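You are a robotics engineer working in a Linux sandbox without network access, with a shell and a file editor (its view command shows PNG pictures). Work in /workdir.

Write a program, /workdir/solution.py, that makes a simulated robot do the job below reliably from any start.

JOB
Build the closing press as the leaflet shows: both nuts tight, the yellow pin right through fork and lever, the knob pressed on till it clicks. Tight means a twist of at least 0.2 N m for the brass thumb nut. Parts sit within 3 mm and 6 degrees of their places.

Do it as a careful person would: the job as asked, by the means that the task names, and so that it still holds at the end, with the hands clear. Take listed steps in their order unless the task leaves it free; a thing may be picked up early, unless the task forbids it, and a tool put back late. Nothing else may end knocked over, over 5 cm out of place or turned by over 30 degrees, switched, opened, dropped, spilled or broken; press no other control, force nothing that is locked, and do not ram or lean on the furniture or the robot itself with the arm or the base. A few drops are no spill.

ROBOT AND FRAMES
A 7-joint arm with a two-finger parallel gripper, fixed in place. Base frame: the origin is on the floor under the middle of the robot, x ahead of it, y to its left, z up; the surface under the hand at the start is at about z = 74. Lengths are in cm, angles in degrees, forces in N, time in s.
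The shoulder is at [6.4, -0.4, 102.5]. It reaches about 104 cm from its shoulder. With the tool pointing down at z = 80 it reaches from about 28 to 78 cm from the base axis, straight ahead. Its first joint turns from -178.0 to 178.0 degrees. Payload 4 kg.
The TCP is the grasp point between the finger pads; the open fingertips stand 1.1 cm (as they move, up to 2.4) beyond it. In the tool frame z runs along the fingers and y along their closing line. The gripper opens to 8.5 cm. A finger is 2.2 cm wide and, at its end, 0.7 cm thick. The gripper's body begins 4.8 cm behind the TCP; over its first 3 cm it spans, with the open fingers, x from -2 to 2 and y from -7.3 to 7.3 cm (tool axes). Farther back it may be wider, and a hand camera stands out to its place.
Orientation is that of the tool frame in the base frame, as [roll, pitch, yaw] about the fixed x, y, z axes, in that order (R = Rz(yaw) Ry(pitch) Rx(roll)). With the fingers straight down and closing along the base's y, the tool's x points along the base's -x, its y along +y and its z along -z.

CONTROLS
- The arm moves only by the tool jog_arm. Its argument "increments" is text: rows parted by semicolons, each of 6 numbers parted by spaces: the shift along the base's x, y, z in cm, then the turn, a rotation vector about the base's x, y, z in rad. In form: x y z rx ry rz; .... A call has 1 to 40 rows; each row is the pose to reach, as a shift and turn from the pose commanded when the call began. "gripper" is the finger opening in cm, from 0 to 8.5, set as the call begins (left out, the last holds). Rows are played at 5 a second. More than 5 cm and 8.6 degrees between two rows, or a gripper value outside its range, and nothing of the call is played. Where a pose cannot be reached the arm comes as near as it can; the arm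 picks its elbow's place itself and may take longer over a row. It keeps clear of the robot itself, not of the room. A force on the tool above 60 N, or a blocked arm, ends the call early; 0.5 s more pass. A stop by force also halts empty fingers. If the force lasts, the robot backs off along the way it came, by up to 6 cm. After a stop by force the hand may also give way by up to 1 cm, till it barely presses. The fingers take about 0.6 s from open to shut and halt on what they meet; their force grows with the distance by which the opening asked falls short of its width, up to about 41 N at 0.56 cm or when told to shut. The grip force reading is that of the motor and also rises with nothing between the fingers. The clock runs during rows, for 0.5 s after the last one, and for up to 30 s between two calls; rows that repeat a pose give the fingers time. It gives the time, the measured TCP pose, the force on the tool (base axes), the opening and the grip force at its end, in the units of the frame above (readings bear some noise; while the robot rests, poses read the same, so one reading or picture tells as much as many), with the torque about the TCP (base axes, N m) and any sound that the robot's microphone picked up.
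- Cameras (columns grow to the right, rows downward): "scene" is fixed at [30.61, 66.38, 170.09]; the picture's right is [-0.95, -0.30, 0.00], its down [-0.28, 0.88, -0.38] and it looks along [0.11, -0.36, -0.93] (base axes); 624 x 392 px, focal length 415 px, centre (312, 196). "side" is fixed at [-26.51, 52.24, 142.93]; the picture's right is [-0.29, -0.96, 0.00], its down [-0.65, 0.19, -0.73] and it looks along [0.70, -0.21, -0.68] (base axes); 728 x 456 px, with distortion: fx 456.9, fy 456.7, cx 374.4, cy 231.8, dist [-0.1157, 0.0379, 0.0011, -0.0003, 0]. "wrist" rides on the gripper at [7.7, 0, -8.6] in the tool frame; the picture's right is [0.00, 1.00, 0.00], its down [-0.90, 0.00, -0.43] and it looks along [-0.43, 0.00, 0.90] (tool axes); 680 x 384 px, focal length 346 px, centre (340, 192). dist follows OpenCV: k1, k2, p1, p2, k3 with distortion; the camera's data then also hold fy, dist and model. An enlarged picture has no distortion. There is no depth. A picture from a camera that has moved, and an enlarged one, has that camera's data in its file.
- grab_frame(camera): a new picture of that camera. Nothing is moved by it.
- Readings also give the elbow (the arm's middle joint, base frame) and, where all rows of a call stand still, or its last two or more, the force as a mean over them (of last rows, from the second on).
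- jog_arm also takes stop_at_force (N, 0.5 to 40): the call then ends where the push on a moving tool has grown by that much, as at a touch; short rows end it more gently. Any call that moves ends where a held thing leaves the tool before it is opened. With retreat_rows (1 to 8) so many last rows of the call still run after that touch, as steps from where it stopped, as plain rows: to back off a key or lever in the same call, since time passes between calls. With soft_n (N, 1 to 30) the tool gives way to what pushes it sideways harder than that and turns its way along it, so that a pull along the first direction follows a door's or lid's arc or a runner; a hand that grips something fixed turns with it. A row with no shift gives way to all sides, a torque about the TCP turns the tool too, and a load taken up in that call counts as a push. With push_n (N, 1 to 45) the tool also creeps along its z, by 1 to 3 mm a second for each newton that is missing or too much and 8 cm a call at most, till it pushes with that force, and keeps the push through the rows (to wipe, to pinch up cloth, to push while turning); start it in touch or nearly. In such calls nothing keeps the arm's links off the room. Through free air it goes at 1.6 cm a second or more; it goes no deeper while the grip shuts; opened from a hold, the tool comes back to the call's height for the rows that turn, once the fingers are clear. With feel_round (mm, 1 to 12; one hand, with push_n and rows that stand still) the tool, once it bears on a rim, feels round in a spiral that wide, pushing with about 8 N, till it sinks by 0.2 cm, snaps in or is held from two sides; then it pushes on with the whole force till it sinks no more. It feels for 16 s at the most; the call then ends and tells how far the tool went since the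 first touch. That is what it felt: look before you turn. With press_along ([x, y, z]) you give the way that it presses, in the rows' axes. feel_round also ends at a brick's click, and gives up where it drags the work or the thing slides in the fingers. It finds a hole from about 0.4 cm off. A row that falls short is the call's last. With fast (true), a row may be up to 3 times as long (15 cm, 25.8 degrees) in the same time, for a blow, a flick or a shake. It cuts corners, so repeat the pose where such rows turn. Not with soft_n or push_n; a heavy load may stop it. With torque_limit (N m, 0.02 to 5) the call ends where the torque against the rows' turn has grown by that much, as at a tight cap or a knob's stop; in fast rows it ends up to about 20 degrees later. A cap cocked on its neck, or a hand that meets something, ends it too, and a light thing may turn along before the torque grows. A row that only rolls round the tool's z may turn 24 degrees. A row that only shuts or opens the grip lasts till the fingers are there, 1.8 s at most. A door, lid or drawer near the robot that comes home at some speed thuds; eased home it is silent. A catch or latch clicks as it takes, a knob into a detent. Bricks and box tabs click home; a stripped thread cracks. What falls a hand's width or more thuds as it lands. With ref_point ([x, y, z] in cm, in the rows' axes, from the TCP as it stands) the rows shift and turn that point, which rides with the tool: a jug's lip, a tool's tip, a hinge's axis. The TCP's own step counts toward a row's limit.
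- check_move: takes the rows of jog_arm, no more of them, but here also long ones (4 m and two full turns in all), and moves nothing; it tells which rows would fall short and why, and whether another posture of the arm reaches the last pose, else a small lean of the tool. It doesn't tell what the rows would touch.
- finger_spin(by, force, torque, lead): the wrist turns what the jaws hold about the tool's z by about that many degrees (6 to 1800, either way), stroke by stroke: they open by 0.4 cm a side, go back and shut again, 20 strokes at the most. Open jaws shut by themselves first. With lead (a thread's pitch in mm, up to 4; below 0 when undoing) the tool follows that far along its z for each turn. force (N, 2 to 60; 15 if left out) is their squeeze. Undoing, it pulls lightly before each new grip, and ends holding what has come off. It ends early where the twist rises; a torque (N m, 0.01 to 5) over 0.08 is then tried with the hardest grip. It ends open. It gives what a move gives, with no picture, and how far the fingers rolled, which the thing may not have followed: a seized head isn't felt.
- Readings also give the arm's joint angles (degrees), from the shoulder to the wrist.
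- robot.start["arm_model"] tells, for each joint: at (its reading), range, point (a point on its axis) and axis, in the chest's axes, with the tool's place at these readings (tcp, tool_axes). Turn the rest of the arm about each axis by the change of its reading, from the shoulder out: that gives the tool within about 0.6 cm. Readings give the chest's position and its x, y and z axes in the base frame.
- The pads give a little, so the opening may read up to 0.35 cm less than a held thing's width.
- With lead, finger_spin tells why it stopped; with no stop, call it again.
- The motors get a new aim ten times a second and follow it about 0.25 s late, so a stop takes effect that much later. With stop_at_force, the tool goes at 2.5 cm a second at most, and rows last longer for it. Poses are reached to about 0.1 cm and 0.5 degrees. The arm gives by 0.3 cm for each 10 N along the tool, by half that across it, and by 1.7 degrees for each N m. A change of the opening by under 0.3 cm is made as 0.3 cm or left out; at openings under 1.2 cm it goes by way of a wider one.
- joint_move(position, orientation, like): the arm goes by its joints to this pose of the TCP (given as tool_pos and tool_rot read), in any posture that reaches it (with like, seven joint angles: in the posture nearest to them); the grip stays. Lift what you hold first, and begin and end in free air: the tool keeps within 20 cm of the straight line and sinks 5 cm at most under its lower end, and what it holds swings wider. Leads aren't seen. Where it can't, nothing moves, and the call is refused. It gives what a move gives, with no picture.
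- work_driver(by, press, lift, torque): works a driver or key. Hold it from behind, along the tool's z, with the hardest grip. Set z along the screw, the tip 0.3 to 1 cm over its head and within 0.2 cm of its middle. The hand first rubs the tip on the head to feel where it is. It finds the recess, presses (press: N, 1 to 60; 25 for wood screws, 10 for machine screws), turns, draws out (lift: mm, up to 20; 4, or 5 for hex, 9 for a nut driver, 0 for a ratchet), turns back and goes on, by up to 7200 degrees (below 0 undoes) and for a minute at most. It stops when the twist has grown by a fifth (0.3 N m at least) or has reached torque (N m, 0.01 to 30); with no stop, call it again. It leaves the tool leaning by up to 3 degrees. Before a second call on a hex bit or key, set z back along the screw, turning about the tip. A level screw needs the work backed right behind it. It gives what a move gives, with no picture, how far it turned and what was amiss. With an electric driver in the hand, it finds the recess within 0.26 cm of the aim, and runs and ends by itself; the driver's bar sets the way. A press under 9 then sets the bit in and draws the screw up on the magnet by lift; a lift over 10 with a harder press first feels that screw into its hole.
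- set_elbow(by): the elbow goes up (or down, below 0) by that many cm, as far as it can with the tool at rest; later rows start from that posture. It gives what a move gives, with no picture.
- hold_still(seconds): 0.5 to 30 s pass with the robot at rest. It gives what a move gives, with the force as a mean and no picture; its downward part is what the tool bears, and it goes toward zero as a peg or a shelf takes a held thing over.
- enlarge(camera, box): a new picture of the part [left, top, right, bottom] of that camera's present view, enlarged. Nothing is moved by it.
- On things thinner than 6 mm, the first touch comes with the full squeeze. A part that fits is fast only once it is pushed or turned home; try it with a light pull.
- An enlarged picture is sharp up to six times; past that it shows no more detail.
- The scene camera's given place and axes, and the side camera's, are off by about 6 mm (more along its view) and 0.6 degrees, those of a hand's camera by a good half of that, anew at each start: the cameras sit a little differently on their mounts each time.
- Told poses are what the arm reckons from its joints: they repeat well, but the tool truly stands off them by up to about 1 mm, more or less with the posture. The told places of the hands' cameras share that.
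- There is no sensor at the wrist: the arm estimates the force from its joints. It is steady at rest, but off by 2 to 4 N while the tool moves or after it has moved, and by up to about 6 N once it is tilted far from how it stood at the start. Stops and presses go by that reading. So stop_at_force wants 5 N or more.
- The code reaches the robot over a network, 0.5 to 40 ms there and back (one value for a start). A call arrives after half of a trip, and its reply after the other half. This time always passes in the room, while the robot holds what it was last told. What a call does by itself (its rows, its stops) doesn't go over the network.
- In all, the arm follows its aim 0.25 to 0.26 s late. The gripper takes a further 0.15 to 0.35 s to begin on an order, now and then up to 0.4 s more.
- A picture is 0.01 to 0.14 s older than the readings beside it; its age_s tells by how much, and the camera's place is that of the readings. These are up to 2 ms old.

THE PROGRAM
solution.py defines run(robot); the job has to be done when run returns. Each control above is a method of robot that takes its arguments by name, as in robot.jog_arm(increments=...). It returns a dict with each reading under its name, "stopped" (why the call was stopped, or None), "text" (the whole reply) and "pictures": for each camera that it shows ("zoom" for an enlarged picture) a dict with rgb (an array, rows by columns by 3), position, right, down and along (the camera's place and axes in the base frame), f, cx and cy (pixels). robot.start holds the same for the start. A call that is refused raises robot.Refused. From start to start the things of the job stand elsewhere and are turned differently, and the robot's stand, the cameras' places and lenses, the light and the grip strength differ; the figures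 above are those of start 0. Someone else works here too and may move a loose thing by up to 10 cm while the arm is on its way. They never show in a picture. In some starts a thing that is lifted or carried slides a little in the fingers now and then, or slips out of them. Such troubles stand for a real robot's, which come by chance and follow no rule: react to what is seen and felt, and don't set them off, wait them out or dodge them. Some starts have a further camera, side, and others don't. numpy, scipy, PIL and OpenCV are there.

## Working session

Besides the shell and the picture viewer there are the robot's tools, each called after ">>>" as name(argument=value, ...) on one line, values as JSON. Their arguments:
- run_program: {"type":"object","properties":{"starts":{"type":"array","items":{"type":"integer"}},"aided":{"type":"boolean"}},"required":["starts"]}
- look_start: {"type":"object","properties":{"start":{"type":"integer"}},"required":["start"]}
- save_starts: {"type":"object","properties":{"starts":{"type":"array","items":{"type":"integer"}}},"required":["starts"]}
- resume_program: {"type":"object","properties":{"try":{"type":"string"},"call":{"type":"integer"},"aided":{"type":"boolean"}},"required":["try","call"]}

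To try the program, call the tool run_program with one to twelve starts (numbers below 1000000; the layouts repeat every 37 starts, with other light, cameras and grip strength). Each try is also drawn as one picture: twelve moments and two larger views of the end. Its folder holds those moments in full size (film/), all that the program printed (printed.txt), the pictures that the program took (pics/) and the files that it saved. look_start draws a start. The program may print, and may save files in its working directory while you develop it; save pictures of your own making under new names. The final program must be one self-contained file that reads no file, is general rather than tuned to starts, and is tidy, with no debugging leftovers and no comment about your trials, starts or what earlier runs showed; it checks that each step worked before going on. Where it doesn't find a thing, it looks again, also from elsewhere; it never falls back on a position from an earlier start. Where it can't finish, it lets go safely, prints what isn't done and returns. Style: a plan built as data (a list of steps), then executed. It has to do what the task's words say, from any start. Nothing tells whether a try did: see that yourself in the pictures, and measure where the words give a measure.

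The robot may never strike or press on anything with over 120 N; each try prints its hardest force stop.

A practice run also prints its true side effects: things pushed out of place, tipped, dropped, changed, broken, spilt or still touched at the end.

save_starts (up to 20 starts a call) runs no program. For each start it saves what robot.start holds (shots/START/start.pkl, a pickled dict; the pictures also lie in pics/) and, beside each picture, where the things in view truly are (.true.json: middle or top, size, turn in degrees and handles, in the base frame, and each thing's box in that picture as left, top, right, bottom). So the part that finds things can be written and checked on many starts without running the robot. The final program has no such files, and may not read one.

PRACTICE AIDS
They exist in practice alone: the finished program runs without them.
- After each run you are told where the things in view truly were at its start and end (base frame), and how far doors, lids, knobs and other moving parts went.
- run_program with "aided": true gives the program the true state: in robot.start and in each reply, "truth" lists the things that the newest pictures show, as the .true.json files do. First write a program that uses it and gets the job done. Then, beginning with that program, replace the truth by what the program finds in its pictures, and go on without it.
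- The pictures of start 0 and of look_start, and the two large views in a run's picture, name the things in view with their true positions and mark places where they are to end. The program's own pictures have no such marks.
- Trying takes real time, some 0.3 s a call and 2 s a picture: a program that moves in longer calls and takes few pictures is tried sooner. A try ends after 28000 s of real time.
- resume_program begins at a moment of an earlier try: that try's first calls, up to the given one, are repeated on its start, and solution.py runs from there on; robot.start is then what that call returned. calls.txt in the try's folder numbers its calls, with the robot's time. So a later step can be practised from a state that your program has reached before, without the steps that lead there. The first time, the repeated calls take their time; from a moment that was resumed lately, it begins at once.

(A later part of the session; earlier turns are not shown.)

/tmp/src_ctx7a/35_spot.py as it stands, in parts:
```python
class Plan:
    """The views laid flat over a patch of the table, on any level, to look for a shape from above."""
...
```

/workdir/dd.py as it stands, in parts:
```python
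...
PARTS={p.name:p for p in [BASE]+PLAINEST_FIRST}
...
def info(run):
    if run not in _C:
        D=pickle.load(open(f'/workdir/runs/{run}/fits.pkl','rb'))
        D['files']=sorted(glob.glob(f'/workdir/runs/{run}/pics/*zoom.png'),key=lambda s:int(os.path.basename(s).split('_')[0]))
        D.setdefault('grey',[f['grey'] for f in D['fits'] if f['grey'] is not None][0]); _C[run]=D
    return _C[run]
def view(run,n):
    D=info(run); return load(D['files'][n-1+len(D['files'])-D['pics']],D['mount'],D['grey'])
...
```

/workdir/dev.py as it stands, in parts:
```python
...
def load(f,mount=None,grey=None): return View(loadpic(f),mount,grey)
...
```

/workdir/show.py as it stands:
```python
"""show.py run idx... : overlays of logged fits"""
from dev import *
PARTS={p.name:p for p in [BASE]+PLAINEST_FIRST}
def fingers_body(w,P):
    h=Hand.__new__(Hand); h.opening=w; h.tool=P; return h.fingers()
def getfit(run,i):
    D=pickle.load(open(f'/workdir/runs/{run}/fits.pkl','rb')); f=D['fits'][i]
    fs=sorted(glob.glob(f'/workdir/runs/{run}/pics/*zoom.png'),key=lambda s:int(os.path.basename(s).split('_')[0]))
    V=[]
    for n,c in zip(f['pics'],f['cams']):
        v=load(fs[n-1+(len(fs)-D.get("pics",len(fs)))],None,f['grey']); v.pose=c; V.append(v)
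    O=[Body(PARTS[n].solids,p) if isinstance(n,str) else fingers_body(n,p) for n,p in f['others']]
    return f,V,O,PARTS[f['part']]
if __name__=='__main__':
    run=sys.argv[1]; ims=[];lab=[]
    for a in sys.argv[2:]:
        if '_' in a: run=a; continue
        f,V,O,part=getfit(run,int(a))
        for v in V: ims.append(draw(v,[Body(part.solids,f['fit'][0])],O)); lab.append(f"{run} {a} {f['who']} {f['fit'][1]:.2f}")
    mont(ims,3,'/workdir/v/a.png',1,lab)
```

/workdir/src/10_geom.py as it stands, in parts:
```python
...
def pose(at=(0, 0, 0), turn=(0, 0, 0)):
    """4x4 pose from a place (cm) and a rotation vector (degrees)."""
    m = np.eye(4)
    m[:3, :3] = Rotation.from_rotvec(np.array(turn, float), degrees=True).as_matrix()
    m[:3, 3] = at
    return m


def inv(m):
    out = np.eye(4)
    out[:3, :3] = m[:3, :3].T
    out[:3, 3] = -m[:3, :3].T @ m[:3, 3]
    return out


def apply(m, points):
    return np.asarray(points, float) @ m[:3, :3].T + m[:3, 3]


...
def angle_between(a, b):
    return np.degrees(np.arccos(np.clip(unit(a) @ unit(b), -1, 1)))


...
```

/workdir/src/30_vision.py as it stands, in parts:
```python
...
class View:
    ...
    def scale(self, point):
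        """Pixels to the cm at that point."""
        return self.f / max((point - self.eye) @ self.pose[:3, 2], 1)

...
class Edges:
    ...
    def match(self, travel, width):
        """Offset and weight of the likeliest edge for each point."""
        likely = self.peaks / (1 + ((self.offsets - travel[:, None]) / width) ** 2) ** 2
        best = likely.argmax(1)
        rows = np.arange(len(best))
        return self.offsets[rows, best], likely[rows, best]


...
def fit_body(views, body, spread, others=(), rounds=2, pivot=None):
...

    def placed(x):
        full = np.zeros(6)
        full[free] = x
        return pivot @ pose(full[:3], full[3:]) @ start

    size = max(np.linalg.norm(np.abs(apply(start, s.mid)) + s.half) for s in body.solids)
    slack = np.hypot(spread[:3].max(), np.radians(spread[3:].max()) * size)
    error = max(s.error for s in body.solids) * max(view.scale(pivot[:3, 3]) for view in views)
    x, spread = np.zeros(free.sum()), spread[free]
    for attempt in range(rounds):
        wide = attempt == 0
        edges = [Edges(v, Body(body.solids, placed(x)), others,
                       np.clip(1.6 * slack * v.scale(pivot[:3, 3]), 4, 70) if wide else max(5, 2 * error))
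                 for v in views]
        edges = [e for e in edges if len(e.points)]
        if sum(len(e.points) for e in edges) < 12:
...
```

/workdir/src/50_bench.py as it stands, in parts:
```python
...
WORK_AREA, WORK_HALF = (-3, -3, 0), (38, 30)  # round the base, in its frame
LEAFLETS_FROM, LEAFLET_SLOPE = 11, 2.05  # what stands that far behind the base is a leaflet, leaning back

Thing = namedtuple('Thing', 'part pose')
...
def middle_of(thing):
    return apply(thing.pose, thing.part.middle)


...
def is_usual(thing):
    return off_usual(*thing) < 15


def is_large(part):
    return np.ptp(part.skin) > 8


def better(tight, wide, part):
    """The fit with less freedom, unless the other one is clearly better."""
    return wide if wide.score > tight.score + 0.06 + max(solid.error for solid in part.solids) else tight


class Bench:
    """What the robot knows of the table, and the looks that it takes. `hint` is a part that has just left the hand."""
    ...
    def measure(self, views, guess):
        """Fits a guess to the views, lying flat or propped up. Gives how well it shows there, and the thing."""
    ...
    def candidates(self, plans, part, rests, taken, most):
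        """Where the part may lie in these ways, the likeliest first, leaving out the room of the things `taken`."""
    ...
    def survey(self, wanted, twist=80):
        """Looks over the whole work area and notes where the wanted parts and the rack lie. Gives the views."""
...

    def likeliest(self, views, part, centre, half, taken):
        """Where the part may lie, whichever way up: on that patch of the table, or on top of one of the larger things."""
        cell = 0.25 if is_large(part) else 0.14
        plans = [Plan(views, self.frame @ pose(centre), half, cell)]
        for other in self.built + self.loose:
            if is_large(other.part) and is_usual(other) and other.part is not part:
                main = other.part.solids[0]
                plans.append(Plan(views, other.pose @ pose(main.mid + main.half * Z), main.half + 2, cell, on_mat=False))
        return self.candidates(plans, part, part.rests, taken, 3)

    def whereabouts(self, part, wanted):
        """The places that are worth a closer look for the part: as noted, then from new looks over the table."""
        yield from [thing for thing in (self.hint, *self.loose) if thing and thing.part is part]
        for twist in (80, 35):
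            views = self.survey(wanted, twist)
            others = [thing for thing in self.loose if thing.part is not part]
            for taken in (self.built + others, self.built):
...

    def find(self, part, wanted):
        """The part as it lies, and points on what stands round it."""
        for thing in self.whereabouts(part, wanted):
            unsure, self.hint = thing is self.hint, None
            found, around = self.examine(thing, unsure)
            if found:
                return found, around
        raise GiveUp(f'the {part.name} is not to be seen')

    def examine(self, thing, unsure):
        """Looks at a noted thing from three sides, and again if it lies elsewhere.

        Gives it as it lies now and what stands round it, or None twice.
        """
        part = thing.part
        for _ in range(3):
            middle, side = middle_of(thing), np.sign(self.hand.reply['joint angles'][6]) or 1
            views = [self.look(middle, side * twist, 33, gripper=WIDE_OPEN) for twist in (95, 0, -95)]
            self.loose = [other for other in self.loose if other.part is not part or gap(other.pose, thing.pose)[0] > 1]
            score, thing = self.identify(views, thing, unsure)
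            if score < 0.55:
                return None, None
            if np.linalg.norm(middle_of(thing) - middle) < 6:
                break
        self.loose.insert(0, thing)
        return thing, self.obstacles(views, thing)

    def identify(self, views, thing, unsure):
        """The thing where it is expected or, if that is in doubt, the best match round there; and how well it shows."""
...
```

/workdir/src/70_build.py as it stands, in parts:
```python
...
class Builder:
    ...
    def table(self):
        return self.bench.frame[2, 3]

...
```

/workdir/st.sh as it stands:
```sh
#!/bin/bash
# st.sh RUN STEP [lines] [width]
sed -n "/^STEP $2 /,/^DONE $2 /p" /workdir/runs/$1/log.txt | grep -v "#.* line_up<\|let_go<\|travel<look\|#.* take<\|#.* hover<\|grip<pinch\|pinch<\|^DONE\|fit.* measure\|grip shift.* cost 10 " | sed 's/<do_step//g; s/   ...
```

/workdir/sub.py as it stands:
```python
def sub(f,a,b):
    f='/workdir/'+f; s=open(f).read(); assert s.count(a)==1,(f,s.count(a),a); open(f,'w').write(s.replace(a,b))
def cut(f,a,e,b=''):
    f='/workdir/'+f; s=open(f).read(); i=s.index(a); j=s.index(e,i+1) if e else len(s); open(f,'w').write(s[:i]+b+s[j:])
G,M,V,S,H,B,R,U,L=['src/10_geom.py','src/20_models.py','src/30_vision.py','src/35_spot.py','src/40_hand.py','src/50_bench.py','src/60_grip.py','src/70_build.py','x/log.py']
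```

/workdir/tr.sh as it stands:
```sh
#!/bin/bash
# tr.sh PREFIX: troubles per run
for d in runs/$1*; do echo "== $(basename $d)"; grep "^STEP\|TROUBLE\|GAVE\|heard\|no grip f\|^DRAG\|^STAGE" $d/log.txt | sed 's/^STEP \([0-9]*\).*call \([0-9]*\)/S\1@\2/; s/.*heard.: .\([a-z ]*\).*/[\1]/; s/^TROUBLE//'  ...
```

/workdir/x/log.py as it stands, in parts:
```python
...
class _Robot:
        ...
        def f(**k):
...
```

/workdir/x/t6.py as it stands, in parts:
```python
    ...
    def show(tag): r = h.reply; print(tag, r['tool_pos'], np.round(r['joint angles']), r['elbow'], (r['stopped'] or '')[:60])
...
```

```bash
cd /workdir; cp -r src /tmp/src_ctx8a; python3 - <<'E'
from sub import *
cut(B,'    def likeliest(','    def find(self','''    def likeliest(self, views, part, centre, half, taken):
        """Where the part may lie, whichever way up: on that patch of the table, or on top of another thing."""
        cell = 0.25 if is_large(part) else 0.14
        others = [other for other in self.loose if other.part is not part and self.measure(views, other)[0] > 0.7]
        plans = [Plan(views, self.frame @ pose(centre), half, cell)]
        plans += [Plan(views, top, size + 2, cell, on_mat=False)
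                  for other in self.built + others for top, size in ledges(other)]
        return self.candidates(plans, part, part.rests, taken + others, 3)

    def whereabouts(self, part, wanted):
        """The places that are worth a closer look for the part: as noted, then from new looks over the table."""
        yield from [thing for thing in (self.hint, *self.loose) if thing and thing.part is part]
        for twist in (80, 35):
            yield from self.likeliest(self.survey(wanted, twist), part, WORK_AREA, WORK_HALF, self.built)[:3]

''')
sub(B,'''def better(tight''','''def ledges(thing):
    """The main top and the highest top of a thing, where others can come to lie: their poses and half sizes."""
    flats = [solid for solid in thing.part.solids if is_usual(thing) and not solid.curved and not solid.hole]
    tops = flats[:1] + sorted(flats, key=lambda solid: -(solid.mid + solid.half)[2])[:1]
    return [(thing.pose @ pose(solid.mid + solid.half * Z), solid.half) for solid in dict.fromkeys(tops)]


def better(tight''')
sub(V,"max(view.scale(pivot[:3, 3]) for view in views)","max((view.scale(pivot[:3, 3]) for view in views), default=1)")
E
cat > t_lost.py <<'E'
"""t_lost.py RUN STEP k: offline identify() on the k-th exam of a step, with the state at the step's beginning"""
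from dd import *
import show,time
run,step,k=sys.argv[1],int(sys.argv[2]),int(sys.argv[3])
t=open(f'runs/{run}/log.txt').read(); m=re.search(rf'^STEP {step} .*?(?=^STEP|\Z)',t,re.S|re.M)[0]
ids=[int(i) for i in re.findall(r' fit(\d+) measure',m)]; D=info(run); G={}
for i in ids: G.setdefault(tuple(D['fits'][i]['pics']),i)
ids=list(G.values()); print(len(ids),'exams'); f,V,O,part=show.getfit(run,ids[k])
d=pickle.load(open(f'runs/{run}/state_{step}.pkl','rb')); th=lambda L:[Thing(PARTS[n],p) for n,p in L]
b=Bench.__new__(Bench); b.frame=d['frame']; b.built=th(d['built']); b.loose=[o for o in th(d['loose']) if o.part is not part]; b.hint=None
t0=time.time(); s,x=b.identify(V,Thing(part,f['pose']),True); print(s,middle_of(x),angle_between(x.pose[:3,2],Z),time.time()-t0)
for o in b.loose: print(o.part.name,round(b.measure(V,o)[0],2),end='; ')
print()
for c in b.likeliest(V,part,apply(inv(b.frame),middle_of(Thing(part,f['pose'])))*(X+Y),(18,18),b.built): print(round(b.measure(V,c)[0],2),apply(inv(b.frame),middle_of(c)).round(1),round(angle_between(c.pose[:3,2],Z)))
E
python3 t_lost.py 037_start26 2 1; python3 t_lost.py 037_start12 10 1
```

```text
11 exams
0.870497312743359 [43.472 50.533 79.3  ] 0.00011459665254114654 4.7933595180511475
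bridge 0.9; rack 0.83; ram bar 0.92; spacer 0.74; spacer 0.94; thumb nut 0.97; thumb nut 0.0; knob 0.0; lever 0.0; pin 0.0; punch 0.92; push rod 0.0; 
0.87 [0.5 0.5 5.2] 0
0.49 [1.9 0.5 5.2] 0
0.54 [0.4 0.2 3.8] 90
54 exams
0.8570462155203705 [50.255 42.835 90.504] 0.00011459347208369784 4.361464977264404
rack 0.92; knob 0.85; lever 0.0; pin 0.67; 
0.86 [ 0.8  4.8 16.5] 0
0.62 [7.3 2.6 1.4] 93
0.37 [-7.5 -2.1  3.6] 4
0.51 [ 7.3 -2.2  3.5] 4
```

```bash
cd /workdir; python3 - <<'E'
from sub import *
sub(B,"self.measure(views, other)[0] > 0.7]","self.measure(views, other)[0] > SHOWS]")
sub(B,"            if score < 0.55:","            if score < SHOWS:")
sub(B,"LEAFLETS_FROM, LEAFLET_SLOPE =","SHOWS = 0.55  # the least score of a thing that is really there\nLEAFLETS_FROM, LEAFLET_SLOPE =")
E
./tr.sh 037 900 | grep -A1 "start11\|start15\|start3$"; ./st.sh 037_start11 10 60 150 | grep -v "inspect\|host_in\|check_hold"
```

```text
== 037_start11
 S4@150; [thud]; test drop; no grip fetch punch; STAGE punch [-23.5 -15.75 0. ]; no grip fetch punch; STAGE punch [-22.25 1.75 0. ]; S10@493; [thud]; test drop; no grip fetch push rod; STAGE push rod [-21.25 -6.75 0. ]; no grip fetch push rod; STAGE push rod [-19. 3.25 0. ]; no grip fetch push rod; STAGE push rod [-21.25 -6.75 0. ]; S11@682; [thud]; test drop; S13@775; [snap];
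--
== 037_start15
 S1@73; [thud]; the part slipped out of the fingers; no grip fetch spring; DRAG spring [-4.24 4.24 0. ]; no grip fetch spring; DRAG spring [3.86 1.03 0. ]; no grip fetch spring; DRAG spring [3.86 1.03 0. ]; S3@234; [thud]; the part slipped out of the fingers; S4@284; no grip fetch punch; STAGE punch [-21.5 -4.5 0. ]; S10@555; [thud]; test drop; no grip fetch push rod; STAGE push rod [-19.25 -2.5 0. ]; no grip fetch push rod; STAGE push rod [ 19.5 -13. 0. ]; S11@691; [thud]; test drop; no grip fetch lever; STAGE lever [ 13.5 -15. 0. ]; no grip fetch lever x2; DRAG lever [-4.24 -4.24 0. ]; no grip fetch lever; DRAG lever [ 1.55 -5.8 0. ]; no grip fetch lever; the fingers met something on the way to the lever; no grip fetch lever; S12@935; [thud]; test drop; S13@1001; [snap];
--
== 037_start3
 S2@99; STAGE spring [-26. -15.25 0. ]; S4@230; [thud]; test drop; no grip fetch punch; STAGE punch [-17.75 -15.75 0. ]; no grip fetch punch; STAGE punch [ -7.5 -14. 0. ]; S7@428; [thud]; test drop; S11@618; no grip fetch lever; STAGE lever [-18.5 -11.5 0. ]; the part slipped out of the fingers; no grip fetch lever; STAGE lever [-18.5 -11.25 0. ]; the lever is no longer where it was; test drop; no grip fetch lever; STAGE lever [-22.75 -16.25 0. ]; [thud]; the part slipped out of the fingers; no grip fetch lever x2; STAGE lever [-19.25 -6. 0. ]; the part slipped out of the fingers; no grip fetch lever; STAGE lever [-14.25 -16. 0. ]; no grip fetch lever x2; STAGE lever [-19.5 -3.25 0. ]; S13@1054; [snap];
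STEP 10 push rod into the bridge call 493
 grip fetch push rod cost 36 pick [-5. -0. 0.] place [-1. -0. 0.] r 56.076 21110
 fit172 hover push rod score 0.95 n336 d[-0.06 0.04 0. ] r[0. 0. 0.] truth-fit [ 0.01 -0.02 -0. ] tilt 0 yaw 174.0
 fit173 hover push rod score 0.96 n338 d[-0.05 0.05 0.02] r[0. 0. 0.] truth-fit [-0. -0.02 -0.03] tilt 0 yaw 174.0
 #508 t1279 _tr<line_up<insert<do p[61.82,5.04,86.86] F[1.0,-0.5,-1.1] w1.2 
 #509 t1281 _tr<line_up<insert<do {'gripper': 8.5} p[61.78,5.05,94.3] F[0.2,-0.5,-0.7] w8.53 {'heard': 'thud'}
DROPPED push rod [-4.6 10.7 17.2]
TROUBLE test drop
verdict None
 no grip fetch push rod
 grip shift push rod cost 28 pick [-38. -0. 0.] place [-38. -0. 0.] r 56.507 21201
STAGE push rod [-21.25 -6.75 0. ]
 fit186 hover push rod score 0.79 n354 d[-0.01 -0. 0. ] r[-0. 0. 1.] truth-fit [-0. 0.05 -0.05] tilt 90 yaw 58.0
 fit187 hover push rod score 0.77 n354 d[ 0. -0.01 0.03] r[-0. 0. 1.1] truth-fit [-0.01 0.05 -0.08] tilt 90 yaw 58.0
 #561 t1377 set_down<shift<fetch p[42.96,20.96,77.66] F[0.4,-0.4,0.3] w1.2 
 #562 t1379 set_down<shift<fetch {'saf': 7} p[42.97,20.93,76.54] F[-0.4,-0.4,4.5] w1.2 
 no grip fetch push rod
 grip shift push rod cost 8 pick [ 1. -0. -0.] place [ 1. -0. -0.] r 42.502 16816
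STAGE push rod [-19. 3.25 0. ]
 fit196 hover push rod score 0.68 n357 d[-0.09 0.05 0. ] r[0. 0. 0.1] truth-fit [0.07 0. 0.11] tilt 90 yaw -60.0
 fit197 hover push rod score 0.77 n359 d[-0.08 0.07 0.04] r[ 0. -0. 0.] truth-fit [ 0.06 -0.01 0.07] tilt 90 yaw -60.0
 #606 t1455 set_down<shift<fetch p[55.7,20.22,77.78] F[0.3,-0.2,1.5] w1.2 
 #607 t1457 set_down<shift<fetch {'saf': 7} p[55.68,20.21,76.59] F[0.3,-0.2,3.5] w1.2 
 no grip fetch push rod
 grip shift push rod cost 8 pick [ 9. -0. -0.] place [ 9. -0. -0.] r 53.745 16944
STAGE push rod [-21.25 -6.75 0. ]
 fit206 hover push rod score 0.74 n338 d[-0.23 0.16 0. ] r[ 0. 0. -0.1] truth-fit [0.1 0.04 0.1 ] tilt 90 yaw -60.0
 fit207 hover push rod score 0.74 n340 d[-0.23 0.16 0. ] r[ 0. 0. -0.1] truth-fit [0.1 0.03 0.09] tilt 90 yaw -60.0
 #651 t1535 set_down<shift<fetch p[42.58,22.77,79.83] F[-2.7,-1.4,-0.9] w1.17 
 #652 t1537 set_down<shift<fetch {'saf': 7} p[42.59,22.69,78.62] F[-2.1,-1.5,2.1] w1.17 
 grip fetch push rod cost 32 pick [ 1. -0. -0.] place [-1. -0. 0.] r 44.121 16952
 fit216 hover push rod score 0.93 n334 d[-0.07 -0.01 0. ] r[0. 0. 0.] truth-fit [-0.01 0.02 0. ] tilt 180 yaw 117.0
 fit217 hover push rod score 0.95 n334 d[-0.05 0. 0.04] r[0. 0. 0.] truth-fit [-0.03 0. -0.04] tilt 180 yaw 117.0
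 #676 t1580 advance<work_in<insert {'saf': 7} p[51.01,0.45,87.46] F[-0.8,0.5,4.5] w1.2 
left -0.062
```

```bash
cd /workdir; cat t_plan.py; time N=8 python3 t_plan.py 10 4
```

```text
"""t_plan.py PART_STEP_INDEX...: offline fetch logic on an empty table, for each rest; prints the chain of moves"""
from dev import *
import collections,time
L=pickle.load(open('layouts.pkl','rb'))
def settle(part,at,table):
    best=min(part.rests,key=lambda r:0) 
    tilt=angle_between(at[:3,2],Z); 
    if min(abs(tilt-angle_between(r[:3,2],Z)) for r in part.rests)<3: return at
    k=[angle_between(t[:3,2],Z) for t in part.tips]; i=int(np.argmin(np.abs(np.array(k)-tilt)))
    goal=FALLS[part.name][i]; turn=unit(np.cross(at[:3,2],Z))*(tilt-goal)
    p=turned(at,turn,apply(at,part.middle)); return shifted(p,(table-apply(p,part.skin)[:,2].min())*Z)
FALLS={'ram bar':[0,180],'bridge':[0],'punch':[80,80],'die':[0,0,90],'pin':[83],'thumb nut':[0,90],'spacer':[0],'push rod':[0]}
def chain(step,frame,thing,clear=(-22,-14)):
    b=Builder.__new__(Builder); b.plan=PLAN; b.shifted_for=set(); b.shunned=[]; b.hemmed_in=0; bn=b.bench=Bench.__new__(Bench); bn.frame=frame
    bn.built=b.press_before(step); press=np.vstack([skin_of(bn.built),shade_of(bn.built)]); S=dict(t=thing); log=[]
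    b.find=lambda part:(S['t'],press)
    def clearing(part):
        c=[clear,(0,-17)]; mid=apply(inv(frame),middle_of(S['t']))[:2]; c=max(c,key=lambda p:min(np.linalg.norm(mid-p),9))
        return frame@pose([*c,0]),press
    bn.clearing=clearing
    def take(t,g): S['g']=g
    b.take=take
    def set_down(at): S['t']=Thing(thing.part,settle(thing.part,at,frame[2,3])); log.append('%d'%round(angle_between(at[:3,2],Z)))
    b.set_down=set_down
    def drag(t,a):
        w=best_drag(t,a,b.table); log.append('drag' if w else 'nodrag')
        if not w: raise Trouble()
        S['t']=Thing(t.part,shifted(t.pose,w[1]))
    b.drag=drag
    def roll(t,path): S['t']=Thing(t.part,path[-1]@inv(path[0])@t.pose); log.append('roll')
    b.roll=roll
    try: b.fetch(step); log.append('ok')
    except Trouble: log.append('FAIL')
    return '>'.join(log)
if __name__=='__main__':
  rng=np.random.default_rng(1); N=int(os.environ.get('N',12))
  for k in map(int,sys.argv[1:]):
    step=PLAN[k]; part=step.part
    for ri,rest in enumerate(part.rests):
        if ri==0 and not os.environ.get('ALL'): continue
        C=collections.Counter(); t0=time.time()
        for n in range(N):
            frame=L[int(rng.choice(sorted(L)))][0]
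            while True:
                p=rng.uniform((-26,-22),(22,8))
                if abs(p[0])>17 or abs(p[1])>11: break
            C[chain(step,frame,Thing(part,frame@pose([*p,0],rng.uniform(0,360)*Z)@rest))]+=1
        print(part.name,turn_of(rest).round(),dict(C),f'{(time.time()-t0)/N:.0f}s',flush=True)
push rod [ 0. 90.  0.] {'0>ok': 8} 2s
punch [ 0. 80.  0.] {'0>ok': 8} 2s
punch [  0. 180.   0.] {'120>0>ok': 8} 8s
real	1m43.856s
user	1m39.539s
sys	0m3.352s
```

```bash
cd /workdir; ./st.sh 037_start3 11 200 170 | grep -v "inspect\|host_in" | head -70
```

```text
STEP 11 lever into the fork call 618
 no grip fetch lever
 grip shift lever cost 8 pick [15. -0. -0.] place [15. -0. -0.] r 49.06 18163
STAGE lever [-18.5 -11.5 0. ]
 fit217 hover lever score 0.93 n271 d[-0.04 0.03 0. ] r[0. 0. 0.2] truth-fit [0.09 0.1 0.12] tilt 0 yaw 168.0
 fit218 hover lever score 0.92 n273 d[-0.04 0.05 0.04] r[0. 0. 0.2] truth-fit [0.09 0.07 0.08] tilt 0 yaw 168.0
 fit219 check_hold lever score 0.87 n232 d[ 0.01 -0.01 -0.01] r[ 0.1 -0.1 -0.1] inhand err [ 0.06 0.05 -0.02] at [1.91 0.03 1.36] tilt 0
 fit220 check_hold lever score 0.86 n231 d[ 0.03 -0.01 -0.04] r[ 0.1 0. -0.2] inhand err [0.03 0.05 0.02] at [1.91 0.03 1.36] tilt 0
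 #659 t1594 travel<_tr<set_down<shift p[28.31,43.69,88.52] F[1.1,-0.1,1.1] w0.0 stopped in row 5: the held thing left the tool 
TROUBLE the part slipped out of the fingers
 no grip fetch lever
 grip shift lever cost 8 pick [16. -0. -0.] place [16. -0. -0.] r 47.934 18271
STAGE lever [-18.5 -11.25 0. ]
 fit225 hover lever score 0.91 n268 d[0.02 0.04 0. ] r[0. 0. 0.1] truth-fit [0.09 0.07 0.05] tilt 0 yaw 169.0
 fit226 hover lever score 0.91 n268 d[0.03 0.05 0.02] r[0. 0. 0.2] truth-fit [0.08 0.07 0.04] tilt 0 yaw 169.0
 fit227 check_hold lever score 0.86 n244 d[-0.03 -0.02 -0.01] r[-0.1 -0.1 -0.1] inhand err [ 0.01 0.06 -0.04] at [1.83 0.04 1.35] tilt 0
 fit228 check_hold lever score 0.87 n243 d[ 0.01 -0.02 -0.07] r[-0.2 -0.3 -0.1] inhand err [-0.03 0.06 0.03] at [1.83 0.04 1.35] tilt 0
 fit229 check_hold lever score 0.90 n247 d[-0. -0.01 -0. ] r[-0. 0. -0.1] inhand err [ 0.05 0.03 -0.06] at [ 1.87 -0.01 1.32] tilt 0
 fit230 check_hold lever score 0.94 n249 d[ 0.03 -0.02 -0.09] r[-0.2 -0.4 -0.2] inhand err [0.01 0.03 0.02] at [ 1.87 -0.01 1.32] tilt 0
 #704 t1674 set_down<shift<fetch p[42.92,33.83,77.91] F[-0.2,1.0,0.3] w1.2 
 #705 t1676 set_down<shift<fetch {'saf': 7} p[42.96,33.82,76.73] F[1.0,0.2,0.2] w1.2 
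 grip fetch lever cost 35 pick [138. 0. -0.] place [-18. -0. 0.] r 50.04 16644
 fit235 hover lever score 0.02 n399 d[0. 0.01 0. ] r[0. 0. 0.2] truth-fit [ 1.74 -6.82 0.08] tilt 0 yaw 73.0
 fit236 hover lever score 0.01 n375 d[0. 0.44 0. ] r[0. 0. 0.1] truth-fit [ 1.74 -7.25 0.08] tilt 0 yaw 73.0
TROUBLE the lever is no longer where it was
 grip fetch lever cost 32 pick [130. 0. -0.] place [-18. -0. 0.] r 47.261 16219
 fit245 hover lever score 0.85 n393 d[0.09 0.05 0. ] r[ 0. 0. -0.2] truth-fit [ 0.11 -0.04 0.11] tilt 0 yaw 74.0
 fit246 hover lever score 0.88 n396 d[0.08 0.05 0.06] r[ 0. 0. -0.2] truth-fit [ 0.13 -0.04 0.05] tilt 0 yaw 74.0
 fit247 check_hold lever score 0.83 n270 d[-0.04 0.03 -0.02] r[ 0.4 -0.2 -0.4] inhand err [-0.02 -0.06 -0.01] at [-1.9 -0.01 1.36] tilt 0
 fit248 check_hold lever score 0.88 n271 d[ 0.05 0.03 -0.13] r[ 0.3 0.4 -0.4] inhand err [-0.09 -0.06 0.08] at [-1.9 -0.01 1.36] tilt 0
 #737 t1752 _tr<line_up<insert<do p[44.7,27.33,84.72] F[0.0,-0.4,0.7] w1.2 
 #738 t1753 _tr<line_up<insert<do {'gripper': 8.5} p[44.7,27.35,92.17] F[-0.2,0.2,0.9] w8.52 
DROPPED lever [-11.5 -4.3 16.8]
TROUBLE test drop
verdict None
 no grip fetch lever
 grip shift lever cost 24 pick [-46. -0. 0.] place [-46. 0. -0.] r 48.78 16221
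STAGE lever [-22.75 -16.25 0. ]
 fit263 hover lever score 0.83 n352 d[0.03 0.07 0. ] r[0. 0. 0.2] truth-fit [ 0.1 -0.01 0.1 ] tilt 90 yaw -10.0
 fit264 hover lever score 0.83 n352 d[0.06 0.06 0.05] r[0. 0. 0.2] truth-fit [ 0.06 -0.01 0.05] tilt 90 yaw -10.0
 fit265 check_hold lever score 0.75 n340 d[-0.08 0.02 -0.01] r[-0.2 -0.3 0. ] inhand err [ 0.08 -0.03 -0.05] at [ 2.05 -0.36 1.92] tilt 90
 fit266 check_hold lever score 0.76 n345 d[ 0. 0.03 -0.12] r[-0.3 0.2 0. ] inhand err [-0. -0.03 0.08] at [ 2.05 -0.36 1.92] tilt 90
 #790 t1851 travel<_tr<set_down<shift p[33.75,36.18,90.7] F[0.2,0.7,1.6] w0.0 stopped in row 19: the held thing left the tool {'heard': 'thud'}
TROUBLE the part slipped out of the fingers
 no grip fetch lever
 fit271 hover lever score 0.68 n512 d[-0.01 -0.03 0. ] r[-0. 0. 0.4] truth-fit [0.06 0.07 0.09] tilt 90 yaw 63.0
 fit272 hover lever score 0.75 n511 d[0.01 0.04 0.1 ] r[-0. 0. 0.4] truth-fit [ 0.05 0. -0.01] tilt 90 yaw 63.0
 #806 t1894 roll<shift<fetch<do p[38.21,42.55,77.8] F[-0.1,0.8,2.0] w0.75 
 #807 t1896 grip<roll<shift<fetch {'gripper': 1.62} p[38.2,42.55,77.8] F[-0.1,1.0,2.6] w1.65 
 no grip fetch lever
 grip shift lever cost 8 pick [ 9. -0. -0.] place [ 9. -0. -0.] r 45.677 17329
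STAGE lever [-19.25 -6. 0. ]
 fit277 hover lever score 0.83 n268 d[-0. 0.1 -0. ] r[-0. -0. 0.3] truth-fit [ 0.05 -0.03 0.02] tilt 0 yaw 153.0
 fit278 hover lever score 0.84 n268 d[0. 0.1 0.02] r[-0. -0. 0.3] truth-fit [ 0.05 -0.04 0. ] tilt 0 yaw 153.0
 fit279 check_hold lever score 0.85 n237 d[ 0.03 -0.01 -0. ] r[-0.2 -0.1 -0.2] inhand err [-0.03 0.05 0.01] at [1.84 0.04 1.4 ] tilt 0
 fit280 check_hold lever score 0.85 n242 d[ 0.03 -0.01 -0.02] r[-0.7 -0. -0.1] inhand err [-0.04 0.06 0.02] at [1.84 0.04 1.4 ] tilt 0
 fit281 check_hold lever score 0.83 n251 d[-0. -0. -0.] r[-0. 0. 0.] inhand err [ 0.06 0.01 -0.03] at [ 1.94 -0.01 1.35] tilt 0
 fit282 check_hold lever score 0.90 n247 d[-0.02 -0. -0.07] r[ 0.1 -0.2 0.1] inhand err [0.08 0. 0.03] at [ 1.94 -0.01 1.35] tilt 0
 #851 t1970 set_down<shift<fetch p[48.14,34.72,77.99] F[-0.3,0.1,0.2] w1.2 
 #852 t1972 set_down<shift<fetch {'saf': 7} p[48.15,34.71,76.76] F[0.1,0.5,1.7] w1.2 
 grip fetch lever cost 37 pick [141. 0. -0.] place [-18. -0. 0.] r 54.48 16951
 fit287 hover lever score 0.87 n399 d[0.04 0.01 0. ] r[ 0. 0. -0.1] truth-fit [0.05 0.04 0.05] tilt 0 yaw 90.0
 fit288 hover lever score 0.89 n401 d[0.01 0.01 0.04] r[ 0. 0. -0.2] truth-fit [0.08 0.05 0.01] tilt 0 yaw 90.0
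 fit289 check_hold lever score 0.95 n277 d[ 0.08 0.02 -0. ] r[ 0.4 0.1 -0.2] inhand err [-0.11 0.02 0.03] at [-1.88 0.05 1.42] tilt 0
 fit290 check_hold lever score 0.95 n275 d[ 0.1 0.02 -0.03] r[ 0.7 0.4 -0.2] inhand err [-0.13 0.02 0.04] at [-1.88 0.05 1.42] tilt 0
 #869 t2008 travel<_tr<line_up<insert p[48.11,34.6,89.63] F[-0.4,0.7,1.9] w0.0 stopped in row 6: the held thing left the tool 
TROUBLE the part slipped out of the fingers
verdict None
 no grip fetch lever
 grip shift lever cost 24 pick [-45. -0. 0.] place [-45. 0. -0.] r 55.038 17179
```

```bash
cd /workdir; awk 'length>120{print FILENAME":"FNR": "length}' src/*.py; python3 -m pyflakes --version; python3 -m flake8 --version; python3 -m pycodestyle --version; cat build.sh; python3 --version; nproc
```

```text
src/40_hand.py:167: 121
src/70_build.py:118: 122
src/70_build.py:121: 124
src/70_build.py:316: 126
src/70_build.py:424: 123
src/70_build.py:425: 127
#!/bin/bash
# usage: build.sh [extra dev files...]
cd /workdir
python3 - "$@" <<'P'
import glob,sys
files=sorted(glob.glob('src/*.py'))+sys.argv[1:]
open('solution.py','w').write('\n\n\n'.join(open(f).read().strip('\n') for f in files)+'\n')
P
python3 -m py_compile solution.py && wc -l solution.py
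Python 3.13.15
2
python3.13: No module named pyflakes
python3.13: No module named flake8
python3.13: No module named pycodestyle
```

View /workdir/v/leaf.png

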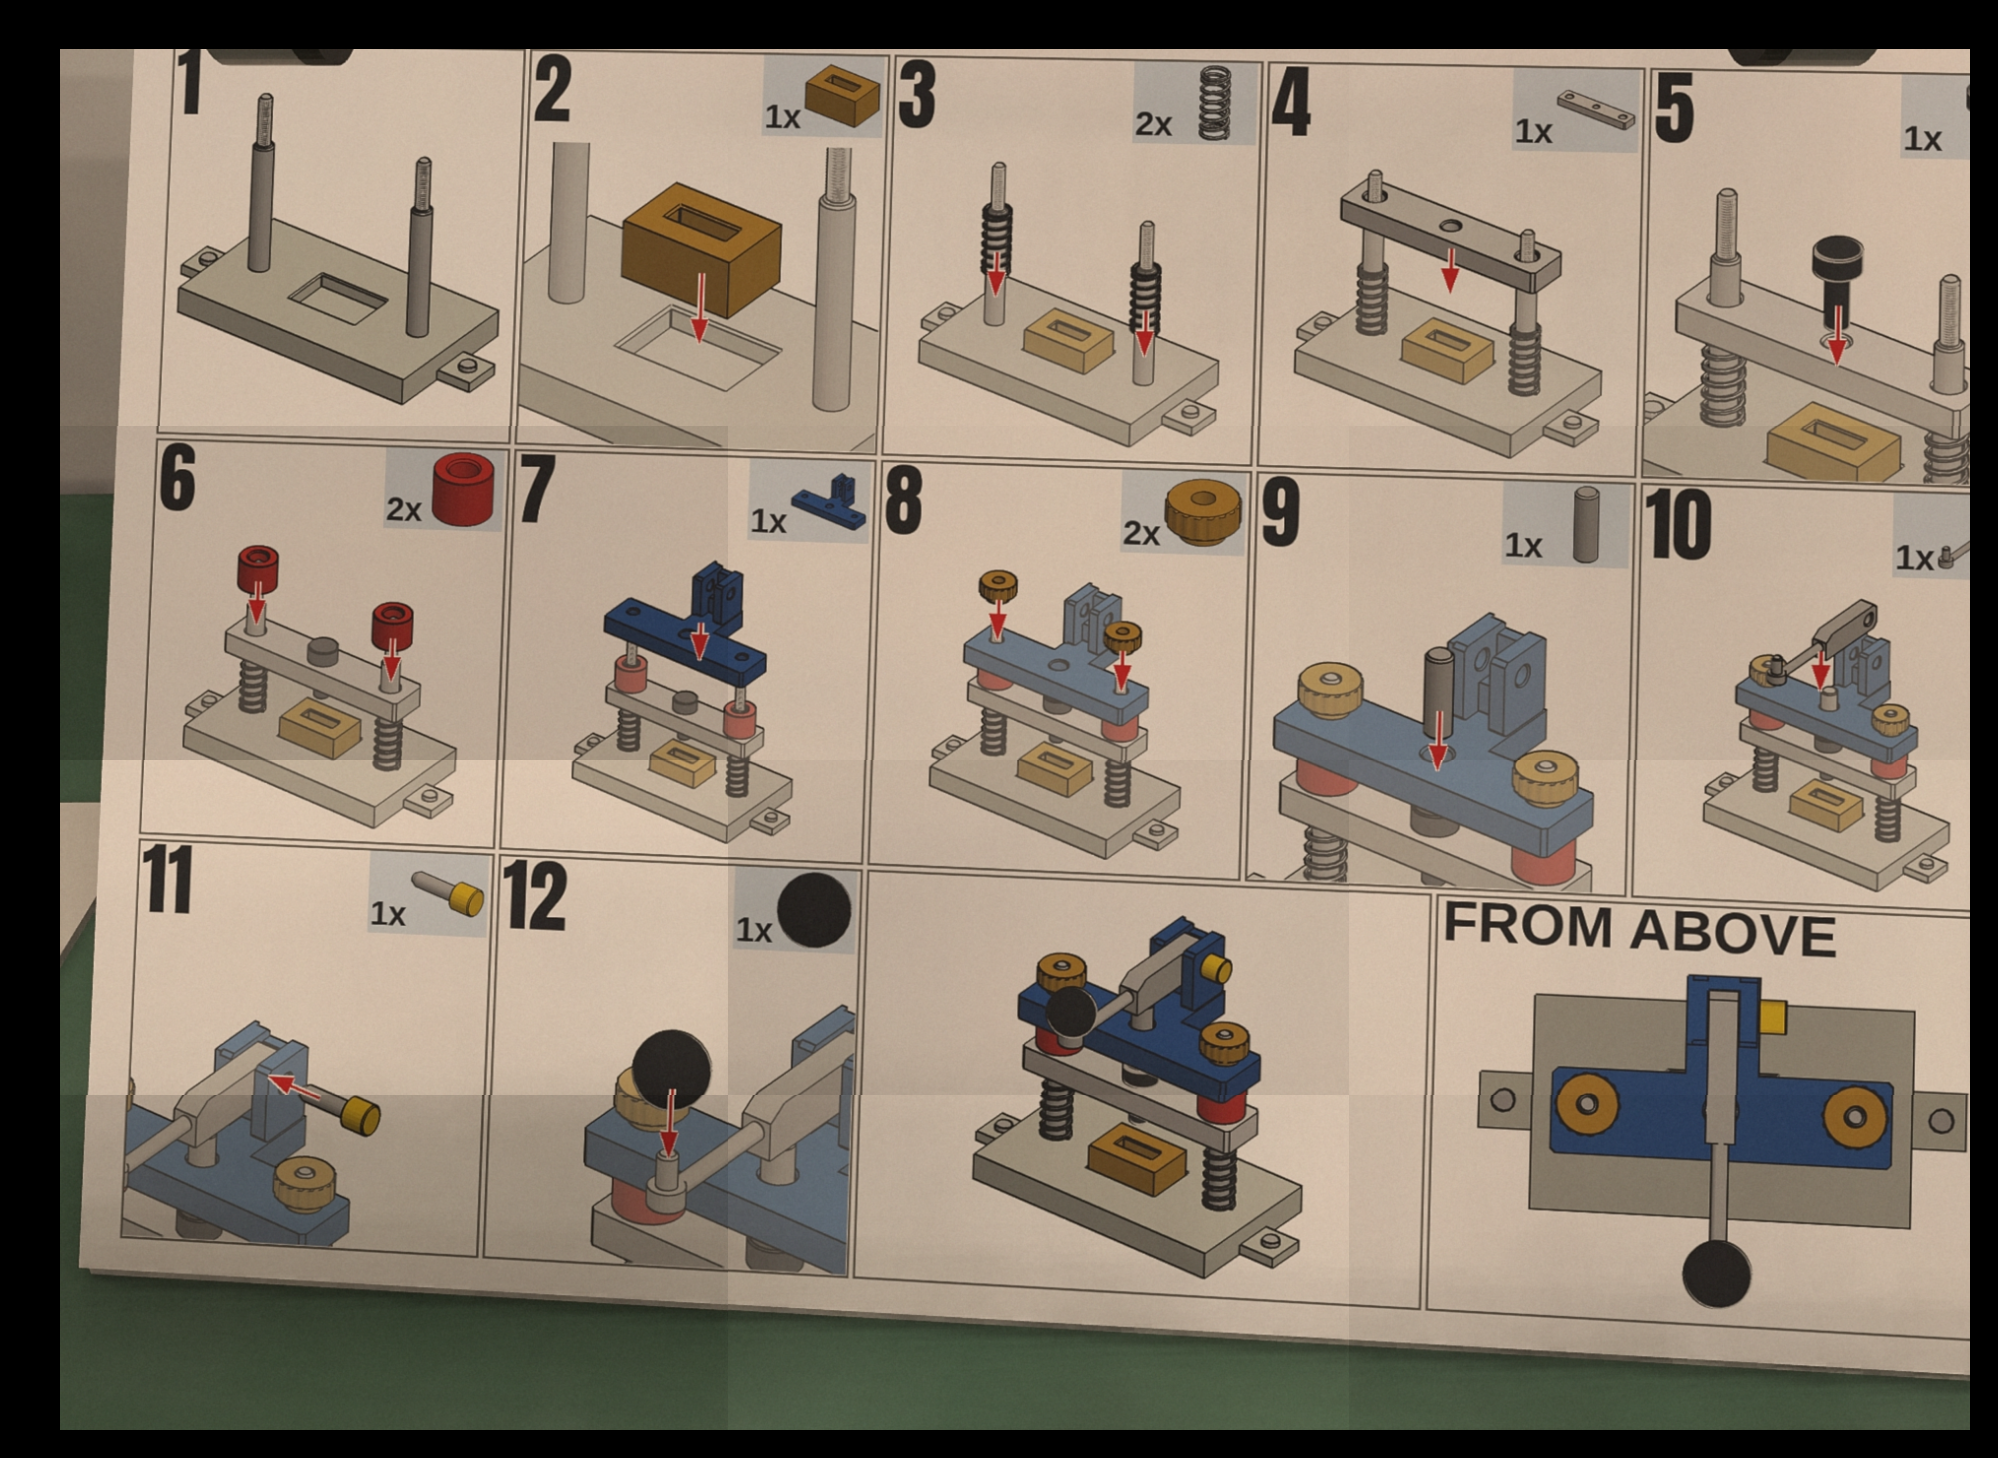

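```bash
cd /workdir; python3 - <<'E'
import glob,re
n=0
for d in sorted(glob.glob('runs/03[2-7]*')):
    try: t=open(d+'/log.txt').read()
    except: continue
    step=None; out=[]
    for l in t.split('\n'):
        m=re.match(r'STEP (\d+) (.*) call',l)
        if m: step=m[2]
        if 'left the tool' in l:
            m=re.match(r'\s*#(\d+) t(\d+) +(\S+) .*?p\[(.*?)\].*row (\d+)',l)
            out.append(f"{(step or 'prep')[:10]}@{m[3][:22]} z{float(m[4].split(',')[2])-74:.0f} r{m[5]}{' thud' if 'thud' in l else ''}" if m else l[:80])
    done=len(re.findall('^DONE',t,re.M))
    if 'STEP' in t: print(d[5:],done,'moved' if 'no longer' in t else '','|'.join(out))
E
```

```text
032_start1 14  
032_start10 14 moved 
032_start14 7  ram bar on@travel<line_up<insert< z23 r8 thud|bridge ont@travel<line_up<insert< z23 r7
032_start17 13  ram bar on@take<fetch<do z4 r2
032_start18 14  
032_start5 14  
032_start6 13  
032_start8 14  ram bar on@take<fetch<do z4 r2|push rod i@travel<line_up<insert< z7 r1
032_start9 14  
035_start13 14  bridge ont@travel<line_up<insert< z22 r5
035_start14 14  die into t@travel<line_up<insert< z23 r7 thud|pin throug@travel<line_up<insert< z8 r2
035_start16 14  pin throug@travel<line_up<insert< z23 r11
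035_start17 14 moved pin throug@travel<line_up<insert< z23 r9 thud
035_start19 14  
035_start20 14 moved bridge ont@travel<line_up<insert< z24 r6|lever into@travel<line_up<insert< z24 r6 thud|lever into@travel<line_up<insert< z17 r4
035_start24 14  
035_start36 14  
035_start6 14  
036_start11 4 moved 
036_start28 13  
036_start29 2 moved left sprin@travel<_tr<line_up<ins z23 r9 thud
036_start30 14 moved 
036_start31 14  die into t@travel<_tr<line_up<ins z23 r18 thud|knob onto @travel<_tr<line_up<ins z24 r9 thud
036_start32 14  
036_start33 14  punch into@travel<_tr<line_up<ins z22 r5 thud
036_start34 4  
036_start35 13 moved 
037_start11 14  
037_start12 10 moved left thumb@travel<_tr<line_up<ins z24 r11 thud|push rod i@travel<_tr<set_down<sh z24 r24
037_start15 14  left sprin@travel<_tr<line_up<ins z23 r8 thud|ram bar on@travel<_tr<line_up<ins z23 r10 thud
037_start2 14 moved ram bar on@travel<_tr<line_up<ins z15 r5|punch into@travel<_tr<set_down<sh z5 r15
037_start21 14 moved 
037_start26 2  right spri@travel<_tr<line_up<ins z23 r19 thud
037_start3 14 moved lever into@travel<_tr<set_down<sh z15 r5|lever into@travel<_tr<set_down<sh z17 r19 thud|lever into@travel<_tr<line_up<ins z16 r6
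037_start7 14  
```

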